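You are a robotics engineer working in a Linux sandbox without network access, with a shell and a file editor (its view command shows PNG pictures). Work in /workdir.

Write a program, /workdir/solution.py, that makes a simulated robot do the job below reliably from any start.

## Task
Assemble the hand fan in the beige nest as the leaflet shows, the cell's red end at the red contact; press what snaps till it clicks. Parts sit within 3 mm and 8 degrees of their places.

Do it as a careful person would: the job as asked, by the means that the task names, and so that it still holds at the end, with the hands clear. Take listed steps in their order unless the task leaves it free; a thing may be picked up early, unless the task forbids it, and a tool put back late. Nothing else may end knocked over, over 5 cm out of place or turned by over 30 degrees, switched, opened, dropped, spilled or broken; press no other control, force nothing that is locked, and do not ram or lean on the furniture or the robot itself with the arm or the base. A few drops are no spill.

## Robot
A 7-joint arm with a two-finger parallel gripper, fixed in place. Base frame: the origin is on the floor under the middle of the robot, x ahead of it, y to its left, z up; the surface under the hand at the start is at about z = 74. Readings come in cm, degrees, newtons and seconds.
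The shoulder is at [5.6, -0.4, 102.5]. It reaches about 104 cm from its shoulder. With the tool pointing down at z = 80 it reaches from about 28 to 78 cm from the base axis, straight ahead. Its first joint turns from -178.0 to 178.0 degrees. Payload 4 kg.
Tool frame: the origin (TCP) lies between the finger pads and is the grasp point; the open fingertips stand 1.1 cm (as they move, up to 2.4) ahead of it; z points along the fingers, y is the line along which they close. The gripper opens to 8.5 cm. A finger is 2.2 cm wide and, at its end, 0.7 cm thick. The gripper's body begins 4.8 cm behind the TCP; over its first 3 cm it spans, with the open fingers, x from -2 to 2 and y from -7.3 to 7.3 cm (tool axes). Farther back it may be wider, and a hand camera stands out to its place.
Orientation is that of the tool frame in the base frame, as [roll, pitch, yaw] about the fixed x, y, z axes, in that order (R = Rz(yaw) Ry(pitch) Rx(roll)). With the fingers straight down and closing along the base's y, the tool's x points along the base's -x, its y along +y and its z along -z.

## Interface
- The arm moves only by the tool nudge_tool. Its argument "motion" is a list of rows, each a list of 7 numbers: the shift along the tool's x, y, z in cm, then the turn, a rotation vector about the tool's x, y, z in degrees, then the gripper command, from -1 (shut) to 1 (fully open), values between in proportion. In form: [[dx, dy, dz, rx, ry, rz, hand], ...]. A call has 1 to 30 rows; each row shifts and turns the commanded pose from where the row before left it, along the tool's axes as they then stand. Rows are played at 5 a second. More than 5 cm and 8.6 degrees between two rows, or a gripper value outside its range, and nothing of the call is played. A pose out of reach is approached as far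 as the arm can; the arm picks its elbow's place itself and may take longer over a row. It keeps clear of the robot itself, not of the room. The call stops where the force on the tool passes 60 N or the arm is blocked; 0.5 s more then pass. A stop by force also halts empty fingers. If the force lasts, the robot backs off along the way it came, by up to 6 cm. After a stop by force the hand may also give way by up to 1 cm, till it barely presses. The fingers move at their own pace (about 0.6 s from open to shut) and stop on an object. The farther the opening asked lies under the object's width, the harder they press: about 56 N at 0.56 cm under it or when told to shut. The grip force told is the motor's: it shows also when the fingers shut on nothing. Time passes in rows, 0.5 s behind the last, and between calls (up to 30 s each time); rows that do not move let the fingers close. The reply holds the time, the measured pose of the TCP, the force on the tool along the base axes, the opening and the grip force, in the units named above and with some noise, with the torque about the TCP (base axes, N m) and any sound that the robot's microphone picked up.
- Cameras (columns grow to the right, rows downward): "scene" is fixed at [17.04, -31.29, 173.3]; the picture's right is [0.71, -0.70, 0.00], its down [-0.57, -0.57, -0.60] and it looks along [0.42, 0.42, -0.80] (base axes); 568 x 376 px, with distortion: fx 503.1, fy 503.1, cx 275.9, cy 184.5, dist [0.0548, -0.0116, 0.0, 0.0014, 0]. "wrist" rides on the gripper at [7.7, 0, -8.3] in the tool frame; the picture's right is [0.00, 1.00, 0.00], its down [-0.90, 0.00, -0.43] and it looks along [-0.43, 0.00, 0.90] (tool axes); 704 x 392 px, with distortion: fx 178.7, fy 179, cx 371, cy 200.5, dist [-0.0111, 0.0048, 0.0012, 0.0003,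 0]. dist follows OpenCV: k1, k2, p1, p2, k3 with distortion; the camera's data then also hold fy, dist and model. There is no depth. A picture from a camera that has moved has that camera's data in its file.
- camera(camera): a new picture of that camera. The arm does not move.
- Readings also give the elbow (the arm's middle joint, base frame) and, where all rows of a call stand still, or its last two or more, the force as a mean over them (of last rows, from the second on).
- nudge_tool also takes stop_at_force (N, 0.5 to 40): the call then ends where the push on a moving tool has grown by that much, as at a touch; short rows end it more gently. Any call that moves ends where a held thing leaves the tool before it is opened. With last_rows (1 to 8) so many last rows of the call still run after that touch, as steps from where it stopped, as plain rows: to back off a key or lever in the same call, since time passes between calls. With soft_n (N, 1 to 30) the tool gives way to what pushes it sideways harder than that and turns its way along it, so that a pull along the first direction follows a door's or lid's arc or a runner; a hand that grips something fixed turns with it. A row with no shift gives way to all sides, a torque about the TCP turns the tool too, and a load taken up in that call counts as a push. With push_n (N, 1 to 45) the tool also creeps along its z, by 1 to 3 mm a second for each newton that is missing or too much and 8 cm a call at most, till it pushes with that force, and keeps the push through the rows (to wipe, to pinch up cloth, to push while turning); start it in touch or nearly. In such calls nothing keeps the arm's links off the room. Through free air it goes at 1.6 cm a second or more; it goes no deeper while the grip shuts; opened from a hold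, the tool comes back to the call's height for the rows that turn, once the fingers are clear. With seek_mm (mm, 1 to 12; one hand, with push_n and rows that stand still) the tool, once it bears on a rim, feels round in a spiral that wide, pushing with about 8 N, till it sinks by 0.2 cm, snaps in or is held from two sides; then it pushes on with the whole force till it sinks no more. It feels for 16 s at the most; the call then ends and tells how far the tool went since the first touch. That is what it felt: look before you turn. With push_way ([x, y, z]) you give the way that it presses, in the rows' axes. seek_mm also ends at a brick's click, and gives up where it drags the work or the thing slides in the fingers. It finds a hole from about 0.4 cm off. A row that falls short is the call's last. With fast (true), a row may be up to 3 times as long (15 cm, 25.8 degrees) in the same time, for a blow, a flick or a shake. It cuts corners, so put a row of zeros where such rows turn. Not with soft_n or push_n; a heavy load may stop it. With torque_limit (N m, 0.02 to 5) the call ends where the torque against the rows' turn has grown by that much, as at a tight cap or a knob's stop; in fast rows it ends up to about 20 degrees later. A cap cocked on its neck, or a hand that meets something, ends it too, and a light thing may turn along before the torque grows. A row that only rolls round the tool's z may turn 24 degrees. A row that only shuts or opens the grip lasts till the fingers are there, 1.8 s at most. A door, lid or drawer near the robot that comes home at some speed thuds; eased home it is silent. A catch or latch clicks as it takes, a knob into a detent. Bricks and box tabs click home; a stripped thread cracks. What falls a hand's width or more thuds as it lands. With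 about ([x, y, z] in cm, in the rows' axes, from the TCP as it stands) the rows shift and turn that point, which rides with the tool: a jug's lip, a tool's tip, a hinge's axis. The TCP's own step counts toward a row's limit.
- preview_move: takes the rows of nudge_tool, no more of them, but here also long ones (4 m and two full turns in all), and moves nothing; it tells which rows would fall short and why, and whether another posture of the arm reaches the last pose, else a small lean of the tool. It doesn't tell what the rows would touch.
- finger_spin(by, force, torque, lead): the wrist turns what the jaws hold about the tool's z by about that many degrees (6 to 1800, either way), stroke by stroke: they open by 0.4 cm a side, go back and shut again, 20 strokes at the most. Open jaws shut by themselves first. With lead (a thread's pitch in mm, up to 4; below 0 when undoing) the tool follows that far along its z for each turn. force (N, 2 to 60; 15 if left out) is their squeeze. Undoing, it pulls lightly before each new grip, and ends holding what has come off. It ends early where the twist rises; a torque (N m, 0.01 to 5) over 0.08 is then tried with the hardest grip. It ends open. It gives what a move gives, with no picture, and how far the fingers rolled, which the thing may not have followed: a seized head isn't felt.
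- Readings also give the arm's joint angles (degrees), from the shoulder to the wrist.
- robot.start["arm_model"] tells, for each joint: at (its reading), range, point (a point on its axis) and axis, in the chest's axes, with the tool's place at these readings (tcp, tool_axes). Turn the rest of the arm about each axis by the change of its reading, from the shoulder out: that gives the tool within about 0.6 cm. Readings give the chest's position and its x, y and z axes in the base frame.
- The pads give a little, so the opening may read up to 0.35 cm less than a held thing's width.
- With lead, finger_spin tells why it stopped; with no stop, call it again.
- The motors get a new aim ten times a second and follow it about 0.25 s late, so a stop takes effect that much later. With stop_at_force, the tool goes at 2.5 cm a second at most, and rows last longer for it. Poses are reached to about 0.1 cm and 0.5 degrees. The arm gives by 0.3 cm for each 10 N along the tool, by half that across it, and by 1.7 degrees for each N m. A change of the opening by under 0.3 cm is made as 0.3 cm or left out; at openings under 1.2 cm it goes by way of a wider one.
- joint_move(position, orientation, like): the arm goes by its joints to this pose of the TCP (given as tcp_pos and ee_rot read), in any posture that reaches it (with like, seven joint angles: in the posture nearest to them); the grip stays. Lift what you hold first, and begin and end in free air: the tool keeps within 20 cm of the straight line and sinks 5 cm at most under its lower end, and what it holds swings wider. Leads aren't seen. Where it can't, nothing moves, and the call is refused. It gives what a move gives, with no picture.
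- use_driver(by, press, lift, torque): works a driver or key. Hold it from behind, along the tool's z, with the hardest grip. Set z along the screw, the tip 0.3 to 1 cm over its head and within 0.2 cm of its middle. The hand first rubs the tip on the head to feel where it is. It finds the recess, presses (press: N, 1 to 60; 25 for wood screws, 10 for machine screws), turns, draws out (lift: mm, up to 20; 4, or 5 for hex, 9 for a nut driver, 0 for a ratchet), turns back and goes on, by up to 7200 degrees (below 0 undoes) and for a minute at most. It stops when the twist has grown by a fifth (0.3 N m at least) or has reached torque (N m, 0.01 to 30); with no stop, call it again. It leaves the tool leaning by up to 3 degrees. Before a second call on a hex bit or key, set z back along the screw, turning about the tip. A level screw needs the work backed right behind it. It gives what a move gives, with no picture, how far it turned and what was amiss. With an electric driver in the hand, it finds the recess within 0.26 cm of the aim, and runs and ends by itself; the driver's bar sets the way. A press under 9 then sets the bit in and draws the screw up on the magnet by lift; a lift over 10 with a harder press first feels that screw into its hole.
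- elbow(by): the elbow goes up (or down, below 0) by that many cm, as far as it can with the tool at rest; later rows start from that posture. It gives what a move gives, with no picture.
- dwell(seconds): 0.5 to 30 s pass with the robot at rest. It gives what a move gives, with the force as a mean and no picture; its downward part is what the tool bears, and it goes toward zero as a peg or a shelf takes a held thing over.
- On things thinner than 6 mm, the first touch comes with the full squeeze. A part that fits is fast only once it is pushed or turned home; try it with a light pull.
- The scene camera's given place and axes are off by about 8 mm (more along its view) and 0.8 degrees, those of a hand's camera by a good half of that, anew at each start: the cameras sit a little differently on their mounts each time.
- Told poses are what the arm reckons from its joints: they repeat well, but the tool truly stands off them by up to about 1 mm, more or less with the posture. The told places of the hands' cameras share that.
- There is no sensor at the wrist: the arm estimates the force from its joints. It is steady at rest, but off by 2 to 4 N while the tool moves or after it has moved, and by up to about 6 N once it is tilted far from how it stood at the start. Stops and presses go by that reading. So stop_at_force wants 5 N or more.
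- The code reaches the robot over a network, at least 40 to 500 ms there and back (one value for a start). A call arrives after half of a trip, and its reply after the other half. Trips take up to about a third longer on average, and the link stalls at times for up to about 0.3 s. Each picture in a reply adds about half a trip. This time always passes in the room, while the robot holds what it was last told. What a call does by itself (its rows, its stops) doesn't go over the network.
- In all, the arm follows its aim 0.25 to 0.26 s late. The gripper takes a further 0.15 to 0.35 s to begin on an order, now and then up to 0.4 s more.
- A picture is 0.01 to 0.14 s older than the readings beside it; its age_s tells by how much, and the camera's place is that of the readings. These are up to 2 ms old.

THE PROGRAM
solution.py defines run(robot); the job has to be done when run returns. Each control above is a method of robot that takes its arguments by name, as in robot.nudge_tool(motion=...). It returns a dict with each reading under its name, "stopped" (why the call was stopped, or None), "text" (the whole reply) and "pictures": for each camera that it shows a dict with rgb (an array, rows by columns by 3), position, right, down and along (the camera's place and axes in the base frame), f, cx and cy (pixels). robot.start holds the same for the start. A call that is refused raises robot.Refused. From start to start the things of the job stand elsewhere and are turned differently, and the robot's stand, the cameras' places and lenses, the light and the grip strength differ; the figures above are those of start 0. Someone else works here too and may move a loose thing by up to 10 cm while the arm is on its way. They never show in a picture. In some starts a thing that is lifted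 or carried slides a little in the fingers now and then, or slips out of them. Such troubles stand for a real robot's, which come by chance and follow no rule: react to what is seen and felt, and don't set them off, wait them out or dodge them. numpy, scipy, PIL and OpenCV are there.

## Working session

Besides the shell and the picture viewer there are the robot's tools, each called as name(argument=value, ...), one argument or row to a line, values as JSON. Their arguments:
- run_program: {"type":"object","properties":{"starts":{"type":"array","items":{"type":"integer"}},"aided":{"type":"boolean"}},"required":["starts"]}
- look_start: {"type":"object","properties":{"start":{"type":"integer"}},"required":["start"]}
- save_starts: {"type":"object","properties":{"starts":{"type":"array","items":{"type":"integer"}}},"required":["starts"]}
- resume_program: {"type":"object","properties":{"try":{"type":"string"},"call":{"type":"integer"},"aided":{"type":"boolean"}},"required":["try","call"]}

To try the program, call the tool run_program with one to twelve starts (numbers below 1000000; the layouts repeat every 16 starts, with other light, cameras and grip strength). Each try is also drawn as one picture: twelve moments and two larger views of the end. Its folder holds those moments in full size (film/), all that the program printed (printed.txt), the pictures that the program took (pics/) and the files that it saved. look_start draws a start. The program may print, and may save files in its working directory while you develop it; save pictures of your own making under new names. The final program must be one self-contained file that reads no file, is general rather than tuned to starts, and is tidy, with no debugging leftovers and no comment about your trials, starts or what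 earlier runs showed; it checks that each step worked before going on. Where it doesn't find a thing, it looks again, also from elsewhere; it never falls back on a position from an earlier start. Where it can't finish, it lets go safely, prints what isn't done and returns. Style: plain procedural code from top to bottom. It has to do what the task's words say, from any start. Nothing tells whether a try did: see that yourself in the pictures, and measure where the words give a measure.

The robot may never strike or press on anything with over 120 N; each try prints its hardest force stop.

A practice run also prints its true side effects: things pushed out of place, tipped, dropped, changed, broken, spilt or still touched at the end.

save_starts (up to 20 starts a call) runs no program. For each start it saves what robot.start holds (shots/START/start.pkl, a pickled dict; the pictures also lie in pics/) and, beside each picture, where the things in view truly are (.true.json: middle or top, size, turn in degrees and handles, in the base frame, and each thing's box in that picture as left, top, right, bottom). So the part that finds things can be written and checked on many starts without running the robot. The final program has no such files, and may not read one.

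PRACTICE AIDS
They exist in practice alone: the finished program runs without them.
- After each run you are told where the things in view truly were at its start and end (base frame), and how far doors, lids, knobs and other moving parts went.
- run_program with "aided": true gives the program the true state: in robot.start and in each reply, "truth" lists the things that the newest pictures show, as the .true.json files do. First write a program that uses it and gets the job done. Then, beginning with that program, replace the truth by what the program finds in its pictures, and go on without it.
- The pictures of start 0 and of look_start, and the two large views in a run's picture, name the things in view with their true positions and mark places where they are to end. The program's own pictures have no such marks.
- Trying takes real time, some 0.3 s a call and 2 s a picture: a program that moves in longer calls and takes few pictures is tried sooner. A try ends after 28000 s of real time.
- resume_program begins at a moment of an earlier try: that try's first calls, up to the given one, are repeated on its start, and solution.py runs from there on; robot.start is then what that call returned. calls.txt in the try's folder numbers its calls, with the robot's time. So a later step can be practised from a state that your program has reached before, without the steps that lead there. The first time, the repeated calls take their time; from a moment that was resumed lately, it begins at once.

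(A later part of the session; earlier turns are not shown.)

```bash
cd /workdir && cat mk.sh && wc -l src/*.py dev/*.py
```

```text
#!/bin/bash
# mk.sh [dev files...]: build solution.py
cd /workdir; cat src/*.py "$@" > solution.py; python3 -m py_compile solution.py
   190 src/a_geom.py
   192 src/b_parts.py
   102 src/c_vision.py
   126 src/d_arm.py
   196 src/e_find.py
   136 src/ee_fallen.py
   234 src/f_plan.py
    88 src/g_work.py
   288 src/h_handle.py
   170 src/i_fit.py
    42 dev/ba.py
    49 dev/base.py
    21 dev/bore.py
    36 dev/c1.py
    19 dev/c2.py
    32 dev/c3.py
    12 dev/c4.py
    22 dev/c5.py
    22 dev/drop.py
    29 dev/e1.py
    20 dev/e2.py
    61 dev/e3.py
    53 dev/e4.py
    19 dev/e5.py
     4 dev/ed.py
     8 dev/fallen.py
    13 dev/fd.py
    44 dev/fs.py
    11 dev/he.py
    23 dev/hf.py
    79 dev/hooks.py
     9 dev/j.py
    25 dev/m1.py
    35 dev/m2.py
    25 dev/m3.py
    62 dev/mf.py
    33 dev/s.py
     3 dev/t.py
    11 dev/t1.py
    42 dev/u.py
     7 dev/v1.py
    13 dev/v2.py
    29 dev/w.py
  2635 total
```

```bash
cd /workdir && cat src/a_geom.py src/b_parts.py
```

```text
"""Assemble the hand fan in its nest, step by step as the leaflet shows.

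Every part is found with the hand camera: colour gives the rough place, an edge
model of the part gives the exact pose. Lengths are in cm, angles in degrees.
"""
import cv2
import numpy as np
from scipy.optimize import least_squares
from scipy.spatial.transform import Rotation

TABLE = 74.0
SHOULDER = np.array([5.6, 0.0, 102.5])
UP = np.array([0.0, 0.0, 1.0])

PLATE = 1.17
SCREWS = np.array([(x, y, 1.3) for x in (-12.68, 12.68) for y in (-5.59, 5.59)])
NEST_BLOCKS = [(-12.6, 0, 1.0, 1.8), (12.6, 0, 1.0, 1.8), (-6.95, -5.58, 1.8, 1.0), (-6.95, 5.58, 1.8, 1.0),
               (10.4, -2.58, 1.8, 1.0), (10.4, 2.58, 1.8, 1.0)]

# Colours against the table's: red over green, blue over green and brightness (logarithms), then their spreads.
COLOURS = {"table": (0.02, -0.01, -0.1, 0.04, 0.04, 0.25), "beige": (0.27, -0.33, 0.4, 0.06, 0.12, 0.25),
           "lilac": (0.31, 0.02, 0.3, 0.06, 0.07, 0.35), "steel": (0.24, -0.22, 0.4, 0.05, 0.05, 0.25),
           "brass": (0.35, -0.55, 0.2, 0.06, 0.15, 0.35), "white": (0.23, -0.21, 0.5, 0.04, 0.04, 0.18),
           "black": (0.18, -0.19, -0.6, 0.06, 0.07, 0.22), "board": (-0.15, -0.39, -0.35, 0.15, 0.09, 0.25),
           "slot": (0.2, -0.18, -0.3, 0.05, 0.06, 0.22), "red": (1.07, -0.25, -0.15, 0.18, 0.1, 0.3),
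           "hole": (0.15, 0.03, -0.9, 0.12, 0.12, 0.3), "green": (-0.28, -0.88, 0, 0.1, 0.12, 0.3),
           "orange": (0.64, -0.63, 0.1, 0.1, 0.15, 0.33), "underside": (-0.7, -0.75, -0.5, 0.2, 0.15, 0.3),
           "paper": (0.23, -0.25, 0.3, 0.05, 0.06, 0.25), "metal": (0.2, -0.2, 0.15, 0.06, 0.06, 0.4)}

now = {}  # the robot, its newest readings and what is known of the things


# ---------------------------------------------------------------- poses

def pose(shift=(0, 0, 0), turn=(0, 0, 0)):
    """A 4 x 4 pose from a shift and a rotation vector."""
    matrix = np.eye(4)
    matrix[:3, :3] = Rotation.from_rotvec(np.array(turn, float), degrees=True).as_matrix()
    matrix[:3, 3] = shift
    return matrix


def flat(x, y, z, yaw=0.0):
    return pose((x, y, z), (0, 0, yaw))


def inverse(matrix):
    return np.linalg.inv(matrix)


def apply(matrix, points):
    return np.asarray(points, float) @ matrix[:3, :3].T + matrix[:3, 3]


def standing(place):
    return place[2, 2] > 0.7


def turn_of(matrix):
    return Rotation.from_matrix(matrix[:3, :3]).as_rotvec(degrees=True)


def heading(vector):
    return np.degrees(np.arctan2(vector[1], vector[0]))


def direction(angle):
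    return np.array([np.cos(np.radians(angle)), np.sin(np.radians(angle)), 0.0])


def wrap(angle, period=360):
    return (angle + period / 2) % period - period / 2


def norm(vector):
    return np.linalg.norm(vector, axis=-1)


def unit(vector):
    return vector / np.maximum(norm(vector), 1e-9)[..., None]


# ---------------------------------------------------------------- edge models

def circle(radius, x=0.0, y=0.0):
    angles = np.linspace(0, 2 * np.pi, 48 if radius > 3 else 24, endpoint=False)
    return np.c_[x + radius * np.cos(angles), y + radius * np.sin(angles)]


def rectangle(length, width, x=0.0, y=0.0, corner=0.0):
    points = []
    for quarter, (i, j) in enumerate(((1, 1), (-1, 1), (-1, -1), (1, -1))):
        middle = np.array([x + i * (length / 2 - corner), y + j * (width / 2 - corner)])
        for angle in ((0, 30, 60, 90) if corner else (0,)):
            points.append(middle + corner * direction(90 * quarter + angle)[:2])
    return np.array(points)


def line(start, end, spacing=0.15):
    start, end = np.array(start, float), np.array(end, float)
    count = max(1, int(round(norm(end - start) / spacing + 0.013)))
    points = start + np.outer((np.arange(count) + 0.5) / count, end - start)
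    return [("edge", np.c_[points, np.tile(unit(end - start), (count, 1))])]


def loop(outline, z, spacing=0.15):
    items = []
    for start, end in zip(outline, np.roll(outline, -1, axis=0)):
        items += line((*start, z), (*end, z), spacing)
    return items


def solid(outline, bottom, top):
    """A convex upright body that hides what lies behind it, as rows of planes."""
    along = unit(np.roll(outline, -1, axis=0) - outline)
    normals = np.c_[along[:, 1], -along[:, 0], np.zeros(len(outline))]
    sides = np.c_[normals, np.sum(normals[:, :2] * outline, axis=1)]
    return [("solid", np.vstack([sides, [0, 0, 1, top], [0, 0, -1, -bottom]]))]


def block(outline, bottom, top, foot=True):
    items = solid(outline, bottom, top) + loop(outline, top)
    for corner in outline:
        items += line((*corner, bottom), (*corner, top))
    return items + (loop(outline, bottom) if foot else [])


def cylinder(radius, bottom, top, x=0.0, y=0.0, foot=True):
    outline = circle(radius, x, y)
    items = solid(outline, bottom, top) + loop(outline, top) + [("flank", (x, y, radius, bottom, top))]
    return items + (loop(outline, bottom) if foot else [])


def wall(outline, thickness, bottom, top):
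    """A thin upright wall just inside an outline."""
    items = []
    for start, end in zip(outline, np.roll(outline, -1, axis=0)):
        inward = thickness * np.array([start[1] - end[1], end[0] - start[0]]) / norm(end - start)
        items += solid(np.array([start, end, end + inward, start + inward]), bottom, top)
    return items


def model(items):
    return {"edges": np.vstack([data for kind, data in items if kind == "edge"]),
            "flanks": [(np.eye(4), *data) for kind, data in items if kind == "flank"],
            "solids": [data for kind, data in items if kind == "solid"],
            "spots": np.array([data for kind, data in items if kind == "spot"]).reshape(-1, 7)}


def joined(pieces):
    """One model from several, each at its place."""
    whole = {"edges": np.zeros((0, 6)), "flanks": [], "solids": [], "spots": np.zeros((0, 7))}
    for shape, place in pieces:
        for kind in ("edges", "spots"):
            rows = shape[kind]
            whole[kind] = np.vstack([whole[kind], np.c_[apply(place, rows[:, :3]), rows[:, 3:6] @ place[:3, :3].T, rows[:, 6:]]])
        whole["flanks"] += [(place @ flank[0], *flank[1:]) for flank in shape["flanks"]]
        for planes in shape["solids"]:
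            normals = planes[:, :3] @ place[:3, :3].T
            whole["solids"].append(np.c_[normals, planes[:, 3] + normals @ place[:3, 3]])
    return whole


def hidden(solids, eye, points):
    """Which points one of the solids hides from the eye."""
    covered = np.zeros(len(points), bool)
    for planes in solids:
        room = planes[:, 3] - 0.012 - planes[:, :3] @ eye
        pace = (points - eye) @ planes[:, :3].T
        with np.errstate(divide="ignore", invalid="ignore"):
            reach = room / pace
        enter = np.where(pace < 0, reach, 0).max(axis=1)
        leave = np.where(pace >= 0, reach, 1).min(axis=1)
        covered |= enter < np.minimum(leave, 1)
    return covered


def outline_of(shape, eye):
    """All edge samples of a model, with the flanks of its cylinders as the eye sees them."""
    edges = [shape["edges"]]
    for place, x, y, radius, bottom, top in shape["flanks"]:
        towards = apply(inverse(place), eye)[:2] - (x, y)
        if norm(towards) > 1.5 * radius:
            spread = np.degrees(np.arccos(radius / norm(towards)))
            for side in (-1, 1):
                foot = (x, y, 0) + radius * direction(heading(towards) + side * spread)
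                edges.append(line(apply(place, foot + bottom * UP), apply(place, foot + top * UP), 0.1)[0][1])
    return np.vstack(edges)


# ---------------------------------------------------------------- the parts
# A part's origin is the middle of its foot. The housing's lies under the middle of its ring,
# with x towards the tail.

def paint(colour, z, *points, turn=(0, 0, 0)):
    """Places on a face where a colour is to be seen; the face looks up unless it is turned."""
    face = pose(turn=turn)
    return [("spot", (*apply(face, (x, y, z)), *face[:3, 2], list(COLOURS).index(colour))) for x, y in points]


def paint_round(colour, radius, *heights):
    return [("spot", (*(radius * direction(angle) + z * UP), *direction(angle), list(COLOURS).index(colour)))
            for z in heights for angle in range(0, 360, 30)]


def paint_sides(colour, half, turn, *points):
    """Places, each along and up, on two opposite upright faces."""
    return [("spot", (*(half * direction(angle) + along * direction(angle + 90) + z * UP), *direction(angle), list(COLOURS).index(colour)))
            for angle in (turn, turn + 180) for along, z in points]


def paint_foot(colour, *points):
    return paint(colour, 0, *points, turn=(180, 0, 0))


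def ring(radius, count, x=0.0):
    return [(x, 0) + radius * direction(angle)[:2] for angle in np.arange(count) * 360 / count]


def mesh(xs, ys):
    return [(x, y) for x in xs for y in ys]


def leaflet_model():
    """The leaning card on its stand; the origin is the middle of its lower edge, x points away from the reader."""
    slope = np.array([0.5, 0, 0.866])
    planes = np.array([(-0.866, 0, 0.5, 0), (1, 0, 0, 23), (0, 1, 0, 21), (0, -1, 0, 21), (0, 0, 1, 27), (0, 0, -1, 0)])
    items = [("solid", planes)] + line((0, -21, 0.2), (0, 21, 0.2), 1)
    for y in (-21, 21):
        items += line((0, y, 0.2), (0, y, 0.2) + 15 * slope, 1)
    items += paint("paper", 0, *mesh((0.7,), (0, -20, -15, -10, -5, 5, 10, 15, 20)), *mesh((3, 6), (-20.5, 20.5)), turn=(0, -60, 0))
    return model(items + paint("table", 0, *mesh((-0.8,), range(-20, 21, 8))) + paint("table", 0, *mesh((0.3,), (-22, 22))) * 3)


def plate_items():
    return solid(rectangle(27.7, 13.5), 0, PLATE) + loop(rectangle(27.7, 13.5), PLATE, 0.5)


def nest_model():
    items = plate_items()
    for x, y, length, width in NEST_BLOCKS:
        items += block(rectangle(length, width, x, y), PLATE, PLATE + 0.8)
    return model(items + paint("beige", PLATE, (0, 0), *mesh((-13, -7, 7, 13), (-4, 4)), *mesh((-11, -3, 3, 11), (-6, 6))))


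def housing_model():
    handle = rectangle(14.6, 3.99, 11.67, corner=0.6)
    items = wall(circle(5)[::2], 0.2, 0, 2.6) + loop(circle(5), 2.63, 0.3) + [("flank", (0, 0, 5, 0, 2.6))]
    items += loop(circle(1.51), 0.82) + loop(circle(1.23), 0.82)
    items += solid(rectangle(0.44, 4, 4.82), 0, 2.6) + line((5.04, -2, 2.63), (5.04, 2, 2.63))
    items += wall(rectangle(14.6, 3.99, 11.67), 0.2, 0, 0.95) + loop(handle[np.r_[0:4, 6, 9, 12:16]], 1.02, 0.2)
    for x, y in mesh((10.4, 15.5), (-1.7, 1.7)):
        items += solid(rectangle(0.9, 0.2, x, y), 0, 1.5)
    items += paint("lilac", 0.8, (0, 0), *mesh((7, 10, 13, 16, 18.4), (-1.4, 1.4))) + paint("lilac", 2.63, *ring(4.8, 10))
    return model(items)


def motor_model():
    items = solid(circle(1.15), 0, 1.4) + loop(circle(1.16), 1.45) + loop(circle(0.4), 1.57)
    items += [("flank", (0, 0, 1.19, 0, 1.4))] + loop(circle(1.18), 0) + paint_round("metal", 1.2, 0.3, 1.1) + paint_foot("metal", *ring(0.8, 6))
    items += solid(circle(0.14), 1.4, 2.3) + loop(circle(0.14)[::6], 2.3)
    return model(items + paint("steel", 1.45, *ring(0.95, 10)) + paint("brass", 1.58, *ring(0.28, 4)))


def rotor_model():
    blade = np.array([(0.26, 1.26, 0.98), (0.26, 2.05, 0.97), (0.14, 2.55, 0.97), (-0.1, 3.06, 0.97),
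                      (-0.6, 3.61, 0.99), (0.03, 3.99, 0.88), (0.84, 4.05, 0.74), (1.86, 3.69, 0.58),
                      (2.55, 3.1, 0.43), (2.79, 2.27, 0.31), (1.8, 1.07, 0.33)])
    items = solid(circle(1.19), 0, 1.7) + loop(circle(1.19), 1.72) + [("flank", (0, 0, 1.19, 1.1, 1.7))]
    items += paint("white", 1.72, (0, 0))
    for angle in range(0, 360, 72):
        turned = flat(0, 0, 0, angle)
        for start, end in zip(apply(turned, blade), apply(turned, blade[1:])):
            items += line(start, end, 0.25)
        items += paint("white", 0.7, (1.1, 2), (0.2, 3.5), (2.2, 2.5), turn=(0, 0, angle))
    return model(items)


def board_model():
    items = block(rectangle(3.24, 2.9), 0, 0.15, foot=False)
    items += paint("board", 0.16, *mesh((-0.3, -1.3, 0.8, 1.35), (-1.2,)), *mesh((-0.6, 0.6), (1.2,)), (0, -0.7))
    items += paint_foot("underside", *mesh((-1.2, 0, 1.2), (-1, 0, 1)))
    for x, colour in ((-0.853, "steel"), (0.853, "black")):
        items += block(rectangle(1.1, 1.1, x), 0.15, 0.93) + cylinder(0.165, 0.93, 1.78, x, foot=False)
        items += loop(circle(0.22, np.sign(x) * 1.16, 1.058)[::2], 0.15)
        items += paint(colour, 0.94, *mesh((x - 0.33, x + 0.33), (-0.33, 0.33))) + paint_sides(colour, 0.56, 90, (x, 0.55))[1:]
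        items += paint_sides(colour, 0.56, 90, (-x, 0.55))[:1]
    return model(items)


def port_model():
    items = block(rectangle(1.02, 1.62), 0, 1.41) + block(rectangle(0.26, 0.8), 1.41, 2.02, foot=False)
    items += paint_sides("steel", 0.52, 0, *mesh((-0.5, 0.5), (0.35, 1.05))) + paint_sides("steel", 0.14, 0, (0, 1.75))
    items += paint_sides("steel", 0.82, 90, (0, 0.35), (0, 1.05)) + paint_foot("steel", *ring(0.25, 4))
    return model(items + paint("steel", 1.42, *mesh((-0.27, 0.27), (-0.56, 0.56))) + paint("slot", 2.03, (0, -0.15), (0, 0.15)))


def contact_model(colour):
    items = block(rectangle(0.71, 2.4), 0, 1.91)
    for y in (-0.395, 0.395):
        items += line((-0.355, y, 1.91), (0.355, y, 1.91))
        items += line((-0.355, y, 0.4), (-0.355, y, 1.91)) + line((0.355, y, 0.4), (0.355, y, 1.91))
    items += line((-0.355, -0.395, 0.4), (-0.355, 0.395, 0.4)) + line((0.355, -0.395, 0.4), (0.355, 0.395, 0.4))
    items += paint_sides("steel", 0.36, 0, (0, 0.7), (0, 1.2), (0, 1.7)) + paint_sides(colour, 0.36, 0, (0, 0.17), *mesh((-0.8, 0.8), (0.4, 1.5)))
    items += paint_sides(colour, 1.21, 90, (0, 0.5), (0, 1.4)) + paint_foot(colour, (0, -0.8), (0, 0), (0, 0.8))
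    items += paint("steel", 1.92, *ring(0.1, 2)) + paint(colour, 1.92, *mesh((-0.08, 0.08), (-0.92, -0.7, 0.7, 0.92)))
    return model(items)


def cover_model():
    outline = rectangle(13.9, 4, corner=0.6)
    items = solid(outline, 0, 1.6) + loop(rectangle(13.78, 3.93, corner=0.6), 1.64, 0.2) + loop(outline, 0.02, 0.3)
    items += loop(circle(0.8, -5.73), 1.73) + loop(circle(0.7, -4.03), 1.73) + loop(rectangle(0.37, 0.91, 5.957), 1.73)
    items += paint("lilac", 1.73, *mesh((0, -6.2, -3, 3, 6.2), (-1.4, 1.4)), (4, 0), (5, 0))
    return model(items + paint("hole", 1.73, *ring(0.3, 2, -5.73), *ring(0.3, 2, -4.03)))


def grille_model():
    items = solid(circle(5)[::2], 0, 1.15) + loop(circle(5), 1.22, 0.3) + loop(circle(5), 0.02, 0.4)
    items += [("flank", (0, 0, 5, 0, 1.2))] + cylinder(1.2, 1.35, 2.14, foot=False)
    return model(items + paint("lilac", 2.15, (0, 0), *ring(0.8, 4)) + paint("lilac", 1.22, *ring(4.8, 16)))


def cap_model():
    items = solid(circle(1.65), 0, 1.08) + loop(circle(1.58), 1.13) + loop(circle(1.65), 0.02) + loop(circle(1.34), 0)
    items += paint_round("brass", 1.66, 0.55) + paint_foot("brass", (0, 0), *ring(1.5, 10))
    return model(items + [("flank", (0, 0, 1.65, 0, 1.05))] + paint("brass", 1.14, (0, 0), *ring(1.25, 10)))


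def cell_model():
    """The origin is the middle of its underside; the red end points along -x."""
    items = cylinder(0.9, -3.15, 3.15) + loop(circle(0.9), -1.92)
    items += paint_round("green", 0.9, 0, -1.4, 1.4, 2.7) + paint_round("red", 0.9, -2.3, -2.8)
    return joined([(model(items), lying(0.9, 0))])


def knob_model(colour, radius, length, bevel):
    items = solid(circle(radius - 0.07), 0, length) + loop(circle(radius - 0.01), 0) + loop(circle(radius - bevel), length)
    items += [("flank", (0, 0, radius, 0, length - 0.1))] + paint_round(colour, radius, length / 2, 0.3, length - 0.3)
    return model(items + paint(colour, length, (0, 0), *ring(radius - 0.3, 6)) + paint_foot(colour, *ring(radius - 0.15, 6)))


def lying(radius, middle):
    return pose((0, 0, radius), (0, 90, 0)) @ pose((0, 0, -middle))


UPRIGHT = np.eye(4)
HOUSING_IN_NEST = pose((-6.95, 0, PLATE))
HOUSING_BODIES = [model(loop(circle(5.05), 3.0)), model(loop(rectangle(14.6, 4, 11.7), 1.4))]
LEAFLET = {"shape": leaflet_model(), "rests": [(UPRIGHT, 360)]}
NEST_PLATE = model(plate_items())
NEST = {"shape": nest_model(), "rests": [(UPRIGHT, 360)]}


def part(shape, period, seat, grips, drop, press=None, snaps=False, rests=(), hold_off=0.0):
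    """period: the turn after which it looks the same, 0 if it is round. seat: its place in the housing.
    grips: (turn of the hand, x of the grip, width, height of the fingertips); the first is the one to fit it with.
    drop: how far above its seat it is clear of everything. press: (x, height, opening) for the fingertips to
    press it home. rests: other ways that it can lie. hold_off: how far above its seat the fingers must let it go."""
    return {"shape": shape, "period": period, "seat": pose(seat), "grips": grips, "drop": drop, "press": press,
            "snaps": snaps, "rests": [(UPRIGHT, period), *rests], "hold off": hold_off}


CONTACT_GRIPS = [(0, 0, 2.4, 1.25), (90, 0, 0.71, 0.7)]

PARTS = {  # in the leaflet's order
    "housing": part(housing_model(), 360, (0, 0, 0), [(0, 6.3, 4.0, 0.25)], 1.4),
    "motor": part(motor_model(), 0, (0, 0, 0.21), [(0, 0, 2.4, 0.85)], 0.7, (0, 1.45, 1.3), True),
    "rotor": part(rotor_model(), 72, (0, 0, 1.71), [(0, 0, 2.4, 1.18)], 1.0, (0, 1.72, 0), True),
    "board": part(board_model(), 360, (7.14, 0, 0.72), [(0, 0, 1.2, 0.55), (90, 0, 2.8, 0.35)], 0.8, (0, 0.98, 0.85), hold_off=0.3),
    "port": part(port_model(), 180, (17.95, 0, 0.32), [(0, 0, 1.62, 0.9), (90, 0, 1.02, 0.5)], 1.3, (0, 2.08, 0), hold_off=0.45),
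    "black contact": part(contact_model("black"), 180, (16.78, 0, 0.31), CONTACT_GRIPS, 1.0, (-0.6, 1.9, 0), hold_off=0.25),
    "red contact": part(contact_model("red"), 180, (9.4, 0, 0.31), CONTACT_GRIPS, 1.0, (0.6, 1.9, 0), hold_off=0.25),
    "cell": part(cell_model(), 360, (13.09, 0, 0.41), [(0, 0, 1.8, 0.7)], 1.9, (0, 1.78, 0), hold_off=0.3),
    "cover": part(cover_model(), 360, (12.02, 0, 1.0), [(0, 0.6, 4.0, 0.6)], 1.6, (0.6, 1.7, 0), True),
    "key": part(knob_model("orange", 0.59, 1.55, 0.03), 0, (7.99, 0, 1.7), [(0, 0, 1.2, 1.1)], 1.1, (0, 1.58, 0), True, [(lying(0.59, 0.78), 180)]),
    "knob": part(knob_model("white", 0.7, 1.92, 0.05), 0, (6.29, 0, 1.7), [(0, 0, 1.4, 1.25)], 1.6, (0, 1.97, 0), True, [(lying(0.7, 0.96), 180)]),
    "grille": part(grille_model(), 0, (0, 0, 2.6), [(0, 0, 2.6, 1.52)], 0.5, (0, 2.14, 0), True),
    "cap": part(cap_model(), 0, (0, 0, 3.81), [(0, 0, 3.3, 0.4)], 1.0, (0, 1.13, 0), True),
}
```

```bash
cd /workdir && cat src/c_vision.py src/d_arm.py src/e_find.py
```

```text
# ---------------------------------------------------------------- pictures

def project(picture, points):
    """Pixel places of points in the base frame; far outside the picture for those behind it."""
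    local = apply(inverse(picture["pose"]), points)
    depth = np.maximum(local[..., 2], 0.05)
    x, y = np.clip(local[..., 0] / depth, -3, 3), np.clip(local[..., 1] / depth, -3, 3)
    k1, k2, p1, p2, k3 = picture["dist"]
    r2 = x * x + y * y
    bend = 1 + r2 * (k1 + r2 * (k2 + r2 * k3))
    u = (x * bend + 2 * p1 * x * y + p2 * (r2 + 2 * x * x)) * picture["f"] + picture["cx"]
    v = (y * bend + 2 * p2 * x * y + p1 * (r2 + 2 * y * y)) * picture["fy"] + picture["cy"]
    return np.where(local[..., 2:] > 1, np.stack([u, v], axis=-1), -1000.0)


def sample(image, pixels, how=cv2.INTER_LINEAR):
    """Values of an image at pixel places of any shape; zero outside it."""
    places = np.clip(pixels.reshape(-1, 2), -50, 5000).astype(np.float32)
    count = len(places)
    places = np.vstack([places, np.zeros((1024 - count % 1024, 2), np.float32)]).reshape(-1, 1024, 2)
    values = cv2.remap(image, places, None, how)
    return values.reshape(-1, *image.shape[2:])[:count].reshape(*pixels.shape[:-1], *image.shape[2:])


def in_view(picture, points):
    return sample(picture["clear"], project(picture, points), cv2.INTER_NEAREST) > 0


def visible_edges(shape, place, picture, others=()):
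    """The model's edge samples that the picture shows, and their normals in the picture."""
    eye = apply(inverse(place), picture["pose"][:3, 3])
    edges = outline_of(shape, eye)
    edges = edges[in_view(picture, apply(place, edges[:, :3]))]
    edges = edges[~hidden(shape["solids"], eye, edges[:, :3])]
    for solids, other in others:
        local = inverse(other)
        edges = edges[~hidden(solids, apply(local, picture["pose"][:3, 3]), apply(local @ place, edges[:, :3]))]
    pixels = project(picture, apply(place, edges[:, :3]))
    along = project(picture, apply(place, edges[:, :3] + 0.01 * edges[:, 3:])) - pixels
    scale = 0.01 * picture["f"] / norm(edges[:, :3] - eye)
    keep = norm(along) > 0.3 * scale
    along = unit(along[keep])
    return edges[keep, :3], pixels[keep], np.c_[-along[:, 1], along[:, 0]]


def find_edges(picture, pixels, normals, reach):
    """For each sample, how far along its normal the picture's edge lies, and how strong it is."""
    steps = np.arange(-np.ceil(2 * reach) - 2, np.ceil(2 * reach) + 3) * 0.5
    along = np.c_[normals[:, 1], -normals[:, 0]]
    places = pixels[:, None] + normals[:, None] * steps[None, :, None]
    profile = sum(sample(picture["image"], places + k * along[:, None], cv2.INTER_CUBIC) for k in (-1, 0, 1)) / 3
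    slope = norm(profile[:, 2:] - profile[:, :-2])
    before, here, after = slope[:, :-2], slope[:, 1:-1], slope[:, 2:]
    steps = steps[2:-2]
    score = np.where((here >= before) & (here > after), np.sqrt(here), 0) * np.exp(-0.5 * (steps / reach) ** 2)
    rows, best = np.arange(len(pixels)), score.argmax(axis=1)
    before, here, after = before[rows, best], here[rows, best], after[rows, best]
    offset = steps[best] + 0.25 * (after - before) / np.maximum(2 * here - before - after, 1e-3)
    return offset, np.where(score[rows, best] > 0, here, 0)


def fit(shape, start, pictures, slack, reaches=(4, 3, 2, 1.5, 1.2), others=(), axes=None):
    """Move a model until its edges lie on those in the pictures.

    slack says how far it is likely to be off, in three shifts and three turns along the axes of
    the pose `axes` (else the base's, at the model's origin); 0 holds one fixed.
    Returns the pose and the share of the model's edges that were found there.
    """
    axes = pose(start[:3, 3]) if axes is None else axes
    slack = np.array(slack, float)
    free = np.flatnonzero(slack)

    def moved(change):
        return axes @ pose(change[:3], change[3:]) @ inverse(axes) @ start

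    change, share = np.zeros(6), 0.0
    for reach in reaches:
        place = moved(change)
        nudged = [moved(change + 0.01 * np.eye(6)[k]) for k in free]
        slopes, offsets, strengths = [], [], []
        for picture in pictures:
            points, pixels, normals = visible_edges(shape, place, picture, others)
            offset, strength = find_edges(picture, pixels, normals, reach)
            slopes.append(np.stack([np.sum((project(picture, apply(other, points)) - pixels) * normals, axis=1)
                                    for other in nudged], axis=1) / 0.01)
            offsets.append(offset)
            strengths.append(strength)
        slopes, offsets, strengths = np.vstack(slopes), np.concatenate(offsets), np.concatenate(strengths)
        if len(offsets) < 8:
            return place, 0.0
        trust = np.clip((strengths - 4) / 20, 0, 1)
        stiffness = np.diag(1 / slack[free] ** 2)
        step = np.zeros(len(free))
        for width in np.geomspace(reach, 0.3 * reach, 6):
            weights = trust / (1 + ((offsets - slopes @ step) / width) ** 2) ** 2
            step = np.linalg.solve(slopes.T @ (slopes * weights[:, None]) + stiffness,
                                   slopes.T @ (offsets * weights) - stiffness @ change[free])
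        change[free] += step
        share = np.mean((np.abs(offsets - slopes @ step) < 0.8) & (strengths > 6))
    return moved(change), share


# ---------------------------------------------------------------- the arm

def note(reply):
    """Keep the newest readings."""
    now["reply"], now["width"] = reply, reply["gripper_width"]
    now["tool"] = pose(np.array(reply["tcp_pos"]) + now["bias"])
    now["tool"][:3, :3] = Rotation.from_euler("xyz", reply["ee_rot"], degrees=True).as_matrix()
    if any(row.startswith("heard") and ("snap" in row or "click" in row) for row in reply.get("text", "").splitlines()):
        now["clicked"] = True
    if now["held"] and ("left the tool" in str(reply["stopped"]) or now["width"] < now["held"]["width"] - 0.4):
        now["last seen"][now["held"]["name"]] = now["tool"][:3, 3] + 2 * now["tool"][:3, 2]
        now["held"] = None
    return reply


def hand(point, yaw, lean=(0, 0)):
    """A tool pose: fingers down, camera towards yaw, then the fingers leaning towards x and y."""
    return pose(point, (lean[1], -lean[0], 0)) @ flat(0, 0, 0, yaw) @ pose(turn=(180, 0, 0))


def yaw_and_lean(tool):
    lean = np.degrees(np.arccos(np.clip(-tool[2, 2], -1, 1))) * unit(tool[:2, 2])
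    return heading((pose(turn=(-lean[1], lean[0], 0)) @ tool)[:3, 0]), lean


def bearing(point):
    return heading(point[:2] - SHOULDER[:2])


def tip_length(width):
    """How far the fingertips stand ahead of the TCP at an opening."""
    return 2.4 - 1.35 * (max(width, 0) / 8.5) ** 2.2


def play(way, rest=1, **options):
    """Move the tool along poses, the first of which is where it stands."""
    grip = float(np.clip(now["opening"] / 4.25 - 1, -1, 1))
    steps = [inverse(before) @ after for before, after in zip(way, way[1:])] + [np.eye(4)] * rest
    rows = [[*map(float, step[:3, 3]), *map(float, turn_of(step)), grip] for step in steps]
    for first in range(0, len(rows), 30):
        if note(now["robot"].nudge_tool(motion=rows[first:first + 30], **options))["stopped"]:
            break
    return now["reply"]


def route(targets, stride=4.5):
    """Poses in short steps from the tool through the targets; the wrist never winds up."""
    joints = now["reply"]["joint angles"]
    yaw, lean = yaw_and_lean(now["tool"])
    wound = joints[0] + joints[6]
    here = np.r_[now["tool"][:3, 3], wound + wrap(yaw - wound), lean]
    way = [now["tool"]]
    for target in targets:
        yaw, lean = yaw_and_lean(target)
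        ahead = bearing(target[:3, 3])
        there = np.r_[target[:3, 3], ahead + wrap(yaw - ahead), lean]
        count = int(np.ceil(max(norm(there[:3] - here[:3]) / stride, norm(there[3:] - here[3:]) / 7.5, 1)))
        way += [hand(point[:3], point[3], point[4:]) for point in np.linspace(here, there, count + 1)[1:]]
        here = there
    return way


def move(*targets):
    """Go through the targets in free air; tells whether the tool arrived."""
    reply = play(route(targets))
    return not reply["stopped"] and norm(now["tool"][:3, 3] - targets[-1][:3, 3]) < 1


def set_opening(opening):
    now["opening"] = opening
    play([], rest=3)


def raise_elbow():
    if abs(now["reply"]["joint angles"][2]) > 30:
        note(now["robot"].elbow(by=20))


def finger_mask(picture):
    """Where the picture shows the room and not the hand."""
    rows, columns = picture["image"].shape[:2]
    covered = np.zeros((rows, columns), np.uint8)
    half, tip = picture["width"] / 2, tip_length(picture["width"])
    pad = [(1.1, half + y, tip + z) for y, z in ((0, -0.1), (0.7, -0.1), (1.3, -1.9), (1.5, -3.8), (0, -3.8))]
    links = [(1.6, half - 0.2, tip - 4), (1.5, half + 3.1, tip - 3.9), (1.6, 6.5, -7.5), (2, 0, -7.5)]
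    palm = [(2, -4.5, -5), (2, 4.5, -5), (4, -4.5, -8), (4, 4.5, -8)]
    for corners in (pad, links, palm):
        for side in (-1, 1):
            points = np.vstack([np.multiply(corners, (face, side, 1)) for face in (-1, 1)])
            pixels = project(picture, apply(picture["tool"], points))
            cv2.fillConvexPoly(covered, cv2.convexHull(np.round(pixels[pixels[:, 0] > -999]).astype(np.int32)), 1)
    clear = 1 - cv2.dilate(covered, np.ones((3, 3), np.uint8))
    return cv2.erode(clear, np.ones((3, 3), np.uint8), borderValue=0)


def told_pose(shot):
    told = pose(shot["position"])
    told[:3, :3] = Rotation.from_matrix(np.stack([shot["right"], shot["down"], shot["along"]], axis=1)).as_matrix()
    return told


def place_picture(picture):
    """Give a picture its true pose, by what is known of the camera's mount."""
    picture["pose"] = picture["told"] @ now["correction"]
    picture["tool"] = picture["told"] @ inverse(now["mount"])
    picture["clear"] = finger_mask(picture)
    return picture


def snap():
    shot = now["robot"].camera(camera="wrist")["pictures"]["wrist"]
    picture = {key: shot[key] for key in ("f", "fy", "cx", "cy", "dist")}
    picture.update(told=told_pose(shot), width=now["width"], reading=pose(-now["bias"]) @ now["tool"],
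                   image=cv2.GaussianBlur(shot["rgb"].astype(np.float32), (0, 0), 0.6))
    return place_picture(picture)


def wake(robot):
    now.clear()
    now.update(robot=robot, bias=np.zeros(3), correction=np.eye(4), opening=8.5, screens=[], things={},
               loose=list(PARTS), fitted={}, fixtures=[], built=[], missed=[], held=None, clicked=False)
    now["last seen"] = {}
    note(robot.start)
    now["mount"] = inverse(now["tool"]) @ told_pose(robot.start["pictures"]["wrist"])


# ---------------------------------------------------------------- finding things

def colour_maps(picture):
    """For each named colour, how well each pixel agrees with it."""
    if "colours" not in picture:
        pixels = picture["image"][picture["clear"] > 0][::7]
        blue = pixels[(pixels[:, 2] > 1.2 * pixels[:, 0]) & (pixels[:, 2] > 1.08 * pixels[:, 1]) & (pixels[:, 1] > pixels[:, 0])]
        if len(blue) > 500:
            now["table colour"] = np.median(blue, axis=0)
        logs = np.log((picture["image"] + 12) / (now["table colour"] + 12))
        burnt = (picture["image"] > 247) & (picture["image"].min(axis=2, keepdims=True) < 247)
        maps = []
        for colour in COLOURS.values():
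            tint = np.array([colour[0], 0, colour[1]], np.float32)
            unclipped = np.where(burnt, tint + (logs - tint).max(axis=2, keepdims=True), logs)
            red, green, blue = np.moveaxis(unclipped, 2, 0)
            tints = (red - green, blue - green, (red + green + blue) / 3)
            distance = sum(((tints[k] - colour[k]) / colour[k + 3]) ** 2 for k in range(3))
            maps.append(np.round(255 / (1 + (distance / 7) ** 2)).astype(np.uint8))
        picture["colours"] = np.stack(maps)
    return picture["colours"]


def agreement(picture, points, colours):
    """How well the picture shows these colours at these points, and whether it shows the points at all."""
    rows, columns = picture["clear"].shape
    pixels = np.clip(np.round(project(picture, points)), 0, (columns - 1, rows - 1)).astype(int)
    u, v = pixels[..., 0], pixels[..., 1]
    return colour_maps(picture)[colours, v, u] / 255, picture["clear"][v, u] > 0


def spots_of(shape, rest):
    """A lying part's spots, with bare table all round: places, normals and colours in the frame of the table."""
    spots = shape["spots"]
    places, normals, colours = apply(rest, spots[:, :3]), spots[:, 3:6] @ rest[:3, :3].T, spots[:, 6].astype(int)
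    if 0 in colours:
        return places, normals, colours
    hull = cv2.convexHull(apply(rest, shape["edges"][:, :3])[:, :2].astype(np.float32))[:, 0]
    rim = np.vstack([data for _, data in loop(hull, 0, 0.1)])
    rim = rim[np.linspace(0, len(rim) - 1, 14, endpoint=False).astype(int)]
    halo = rim[:, :3] + (0.45 + 0.06 * norm(hull).max()) * np.cross(rim[:, 3:], UP)
    return np.vstack([places, halo]), np.vstack([normals, np.tile(UP, (len(halo), 1))]), np.r_[colours, [0] * len(halo)]


def likeness(values, seen, colours):
    """One figure from the spots' agreements: every colour has to be there."""
    values = np.where(seen, values, 0.4)
    own = [values[..., colours == colour].mean(axis=-1) for colour in set(colours) - {0}]
    return np.prod(own, axis=0) ** (1 / len(own)) * (0.15 + 0.85 * values[..., colours == 0].mean(axis=-1))


def guesses(shape, rest, period, picture, middle, span, level=TABLE):
    """The likeliest frames on the table for a part that lies one way, by colours alone."""
    places, normals, colours = spots_of(shape, rest)
    places, colours = places[normals[:, 2] > 0.45], colours[normals[:, 2] > 0.45]
    size = norm(places[:, :2] - places[0, :2]).max()
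    step = 0.2 if size < 4 else 0.45
    steps = np.arange(-span, span, step)
    anchors = np.dstack(np.meshgrid(middle[0] + steps, middle[1] + steps, level + places[0, 2])).reshape(-1, 3)
    values, seen = agreement(picture, anchors, colours[0])
    anchors = anchors[seen & (values > 0.35)]
    anchors = anchors[unit(picture["pose"][:3, 3] - anchors)[:, 2] > 0.55]
    anchors = anchors[~hidden(now["screens"], picture["pose"][:3, 3], anchors)]
    if not len(anchors):
        return []
    yaws = np.arange(0, period or 1, np.clip(50 / size, 3, 15))
    scores = np.array([likeness(*agreement(picture, anchors[:, None] + apply(flat(0, 0, 0, yaw), places - places[0]), colours), colours)
                       for yaw in yaws])
    best, found = scores.max(axis=0), []
    while len(found) < 3 and best.max() > 0.3:
        index = best.argmax()
        turn = scores[:, index].argmax()
        near = norm(anchors - anchors[index]) < max(1.2, 0.4 * size)
        weights = near * np.maximum(scores[turn] - 0.8 * best[index], 0)
        found.append(flat(*(weights @ anchors / weights.sum()), yaws[turn]) @ pose(-places[0]))
        best[near] = 0
    return found


def sighting(shape, rest, period, frame, picture):
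    """Fit a guess to the picture's edges, and rate what comes of it."""
    place, share = fit(shape, frame @ rest, [picture], (0.4, 0.4, 0, 0, 0, 10 if period else 0), (3, 2, 1.5, 1.2))
    frame = place @ inverse(rest)
    places, normals, colours = spots_of(shape, rest)
    eye = apply(inverse(frame), picture["pose"][:3, 3])
    shown = ~hidden(shape["solids"], apply(inverse(rest), eye), apply(inverse(rest), places + 0.05 * normals))
    shown &= (np.sum(normals * unit(eye - places), axis=1) > 0.45) & (normals[:, 2] > 0.3)
    if set(colours[shown]) <= {0} or 0 not in colours[shown]:
        return {"place": place, "rest": rest, "quality": 0}
    values, seen = agreement(picture, apply(frame, places[shown]), colours[shown])
    return {"place": place, "rest": rest, "quality": likeness(values, seen, colours[shown]) * share}


def sightings(part, picture, middle, span):
    return [sighting(part["shape"], rest, period, frame, picture)
            for rest, period in part["rests"] for frame in guesses(part["shape"], rest, period, picture, middle, span)]


def bulk(shape, place, margin=0.0):
    """The upright convex body that holds a thing, as rows of planes."""
    points = apply(place, shape["edges"][:, :3])
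    normals = np.array([direction(heading(place[:3, 0]) + angle) for angle in range(0, 360, 15)] + [UP])
    return np.c_[normals, (points @ normals.T).max(axis=0) + margin]


def distance(planes, points):
    """About how far points lie outside a convex body; below 0 inside it."""
    return (points @ planes[:, :3].T - planes[:, 3]).max(axis=-1)


def middle_of(name, place):
    edges = PARTS[name]["shape"]["edges"][:, :3]
    return apply(place, (edges.min(axis=0) + edges.max(axis=0)) / 2)


def well_seen(picture, points):
    eye = picture["pose"][:3, 3]
    return (in_view(picture, points) & ~hidden(now["screens"], eye, points) & (unit(eye - points)[:, 2] > 0.7)).mean() > 0.85


def update(picture, span=40):
    """Bring the map of the loose parts up to date with a picture."""
    candidates = []
    for name in now["loose"]:
        if now["held"] and name == now["held"]["name"]:
            continue
        old, part = now["things"].get(name), PARTS[name]
        found = sightings(part, picture, picture["pose"][:2, 3], span)
        candidates += [(seen["quality"], name, {**seen, "fresh": True}) for seen in found if seen["quality"] > 0.25]
        if old:
            points = apply(old["place"], part["shape"]["edges"][::5, :3])
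            if well_seen(picture, points):
                old["quality"] *= 0.7
            candidates.append((0.8 * old["quality"], name, {**old, "fresh": False, "exact": False}))
            if in_view(picture, points).mean() > 0.4:
                turns = part["period"] or not standing(old["rest"])
                again = sighting(part["shape"], old["rest"], turns, old["place"] @ inverse(old["rest"]), picture)
                if again["quality"] > 0.3:
                    again["quality"] = max(again["quality"], 0.81 * old["quality"])
                    candidates.append((again["quality"], name, {**again, "fresh": True}))
    now["things"] = things = {}
    for _, name, seen in sorted(candidates, key=lambda candidate: -candidate[0]):
        seen["bulk"], seen["middle"] = bulk(PARTS[name]["shape"], seen["place"]), middle_of(name, seen["place"])
        clash = any(distance(one["bulk"][:-1], other["middle"]) < -0.1
                    for thing in things.values() for one, other in ((thing, seen), (seen, thing)))
        if name not in things and not clash:
            things[name] = seen


def find_screw(picture, point, span):
    """Where the picture shows the dark socket of a screw near a point, if it does."""
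    steps = np.arange(-span - 0.8, span + 0.8, 1 / 30)
    places = point + np.dstack(np.meshgrid(steps, steps, 0.0))
    if unit(picture["pose"][:3, 3] - point)[2] < 0.6 or not in_view(picture, places[12:-12:10, 12:-12:10]).all():
        return None
    patch = sample(picture["image"][..., 0], project(picture, places), cv2.INTER_CUBIC)
    darkness = cv2.GaussianBlur(patch, (0, 0), 9) - cv2.GaussianBlur(patch, (0, 0), 3.6)
    inner = darkness[24:-24, 24:-24]
    row, column = np.add(np.unravel_index(inner.argmax(), inner.shape), 24)
    if darkness[row, column] < 8:
        return None
    peak = [np.clip((a - c) / (2 * (a + c - 2 * b) - 1e-6), -1, 1) / 30
            for a, b, c in (darkness[row, column - 1:column + 2], darkness[row - 1:row + 2, column])]
    return project(picture, places[row, column] + (*peak, 0))


def calibrate(pictures):
    """Work out how the camera truly sits on the hand, from the nest's screws. Tells whether they agree."""
    readings = np.array([picture["reading"] for picture in pictures])
    told = np.array([picture["told"] for picture in pictures])
    matrix = np.vstack([np.c_[reading[:3, :3], np.eye(3)[:, :2]] for reading in readings])
    offsets = np.linalg.lstsq(matrix, (told - readings)[:, :3, 3].ravel(), rcond=None)[0]
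    now["mount"] = pose(offsets[:3], Rotation.from_matrix((inverse(readings) @ told)[:, :3, :3]).mean().as_rotvec(degrees=True))
    now["bias"] = np.r_[offsets[3:], 0]
    views = [{**picture, "pose": picture["told"]} for picture in pictures]
    places = [fit(NEST_PLATE, now["nest"], [view], (2, 2, 1, 0, 0, 5), (18, 12, 8, 5, 3, 2))[0] for view in views]
    middle = np.median([(*place[:2, 3], heading((inverse(now["nest"]) @ place)[:3, 0])) for place in places], axis=0)
    now["nest"] = flat(*middle[:2], TABLE, heading(now["nest"][:3, 0]) + middle[2])
    values = np.r_[np.zeros(6), now["nest"][:2, 3], heading(now["nest"][:3, 0])]

    def misses(values):
        screws, correction = apply(flat(*values[6:8], TABLE, values[8]), SCREWS), pose(values[:3], values[3:6])
        return np.concatenate([project({**views[k], "pose": views[k]["told"] @ correction}, screws[n]) - pixel for k, n, pixel in found])

    for span in (0.7, 0.5, 0.3):
        found = [(k, n, find_screw(view, screw, span)) for k, view in enumerate(views) for n, screw in enumerate(apply(places[k], SCREWS))]
        found = [entry for entry in found if entry[2] is not None]
        if len(found) < 14:
            return False
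        values = least_squares(misses, values, loss="cauchy", f_scale=2 if span > 0.6 else 0.3).x
        views = [{**view, "pose": view["told"] @ pose(values[:3], values[3:6])} for view in views]
        places = [flat(*values[6:8], TABLE, values[8])] * len(views)
    now["correction"], now["nest"] = pose(values[:3], values[3:6]), flat(*values[6:8], TABLE, values[8])
    return np.median(np.abs(misses(values))) < 0.3
```

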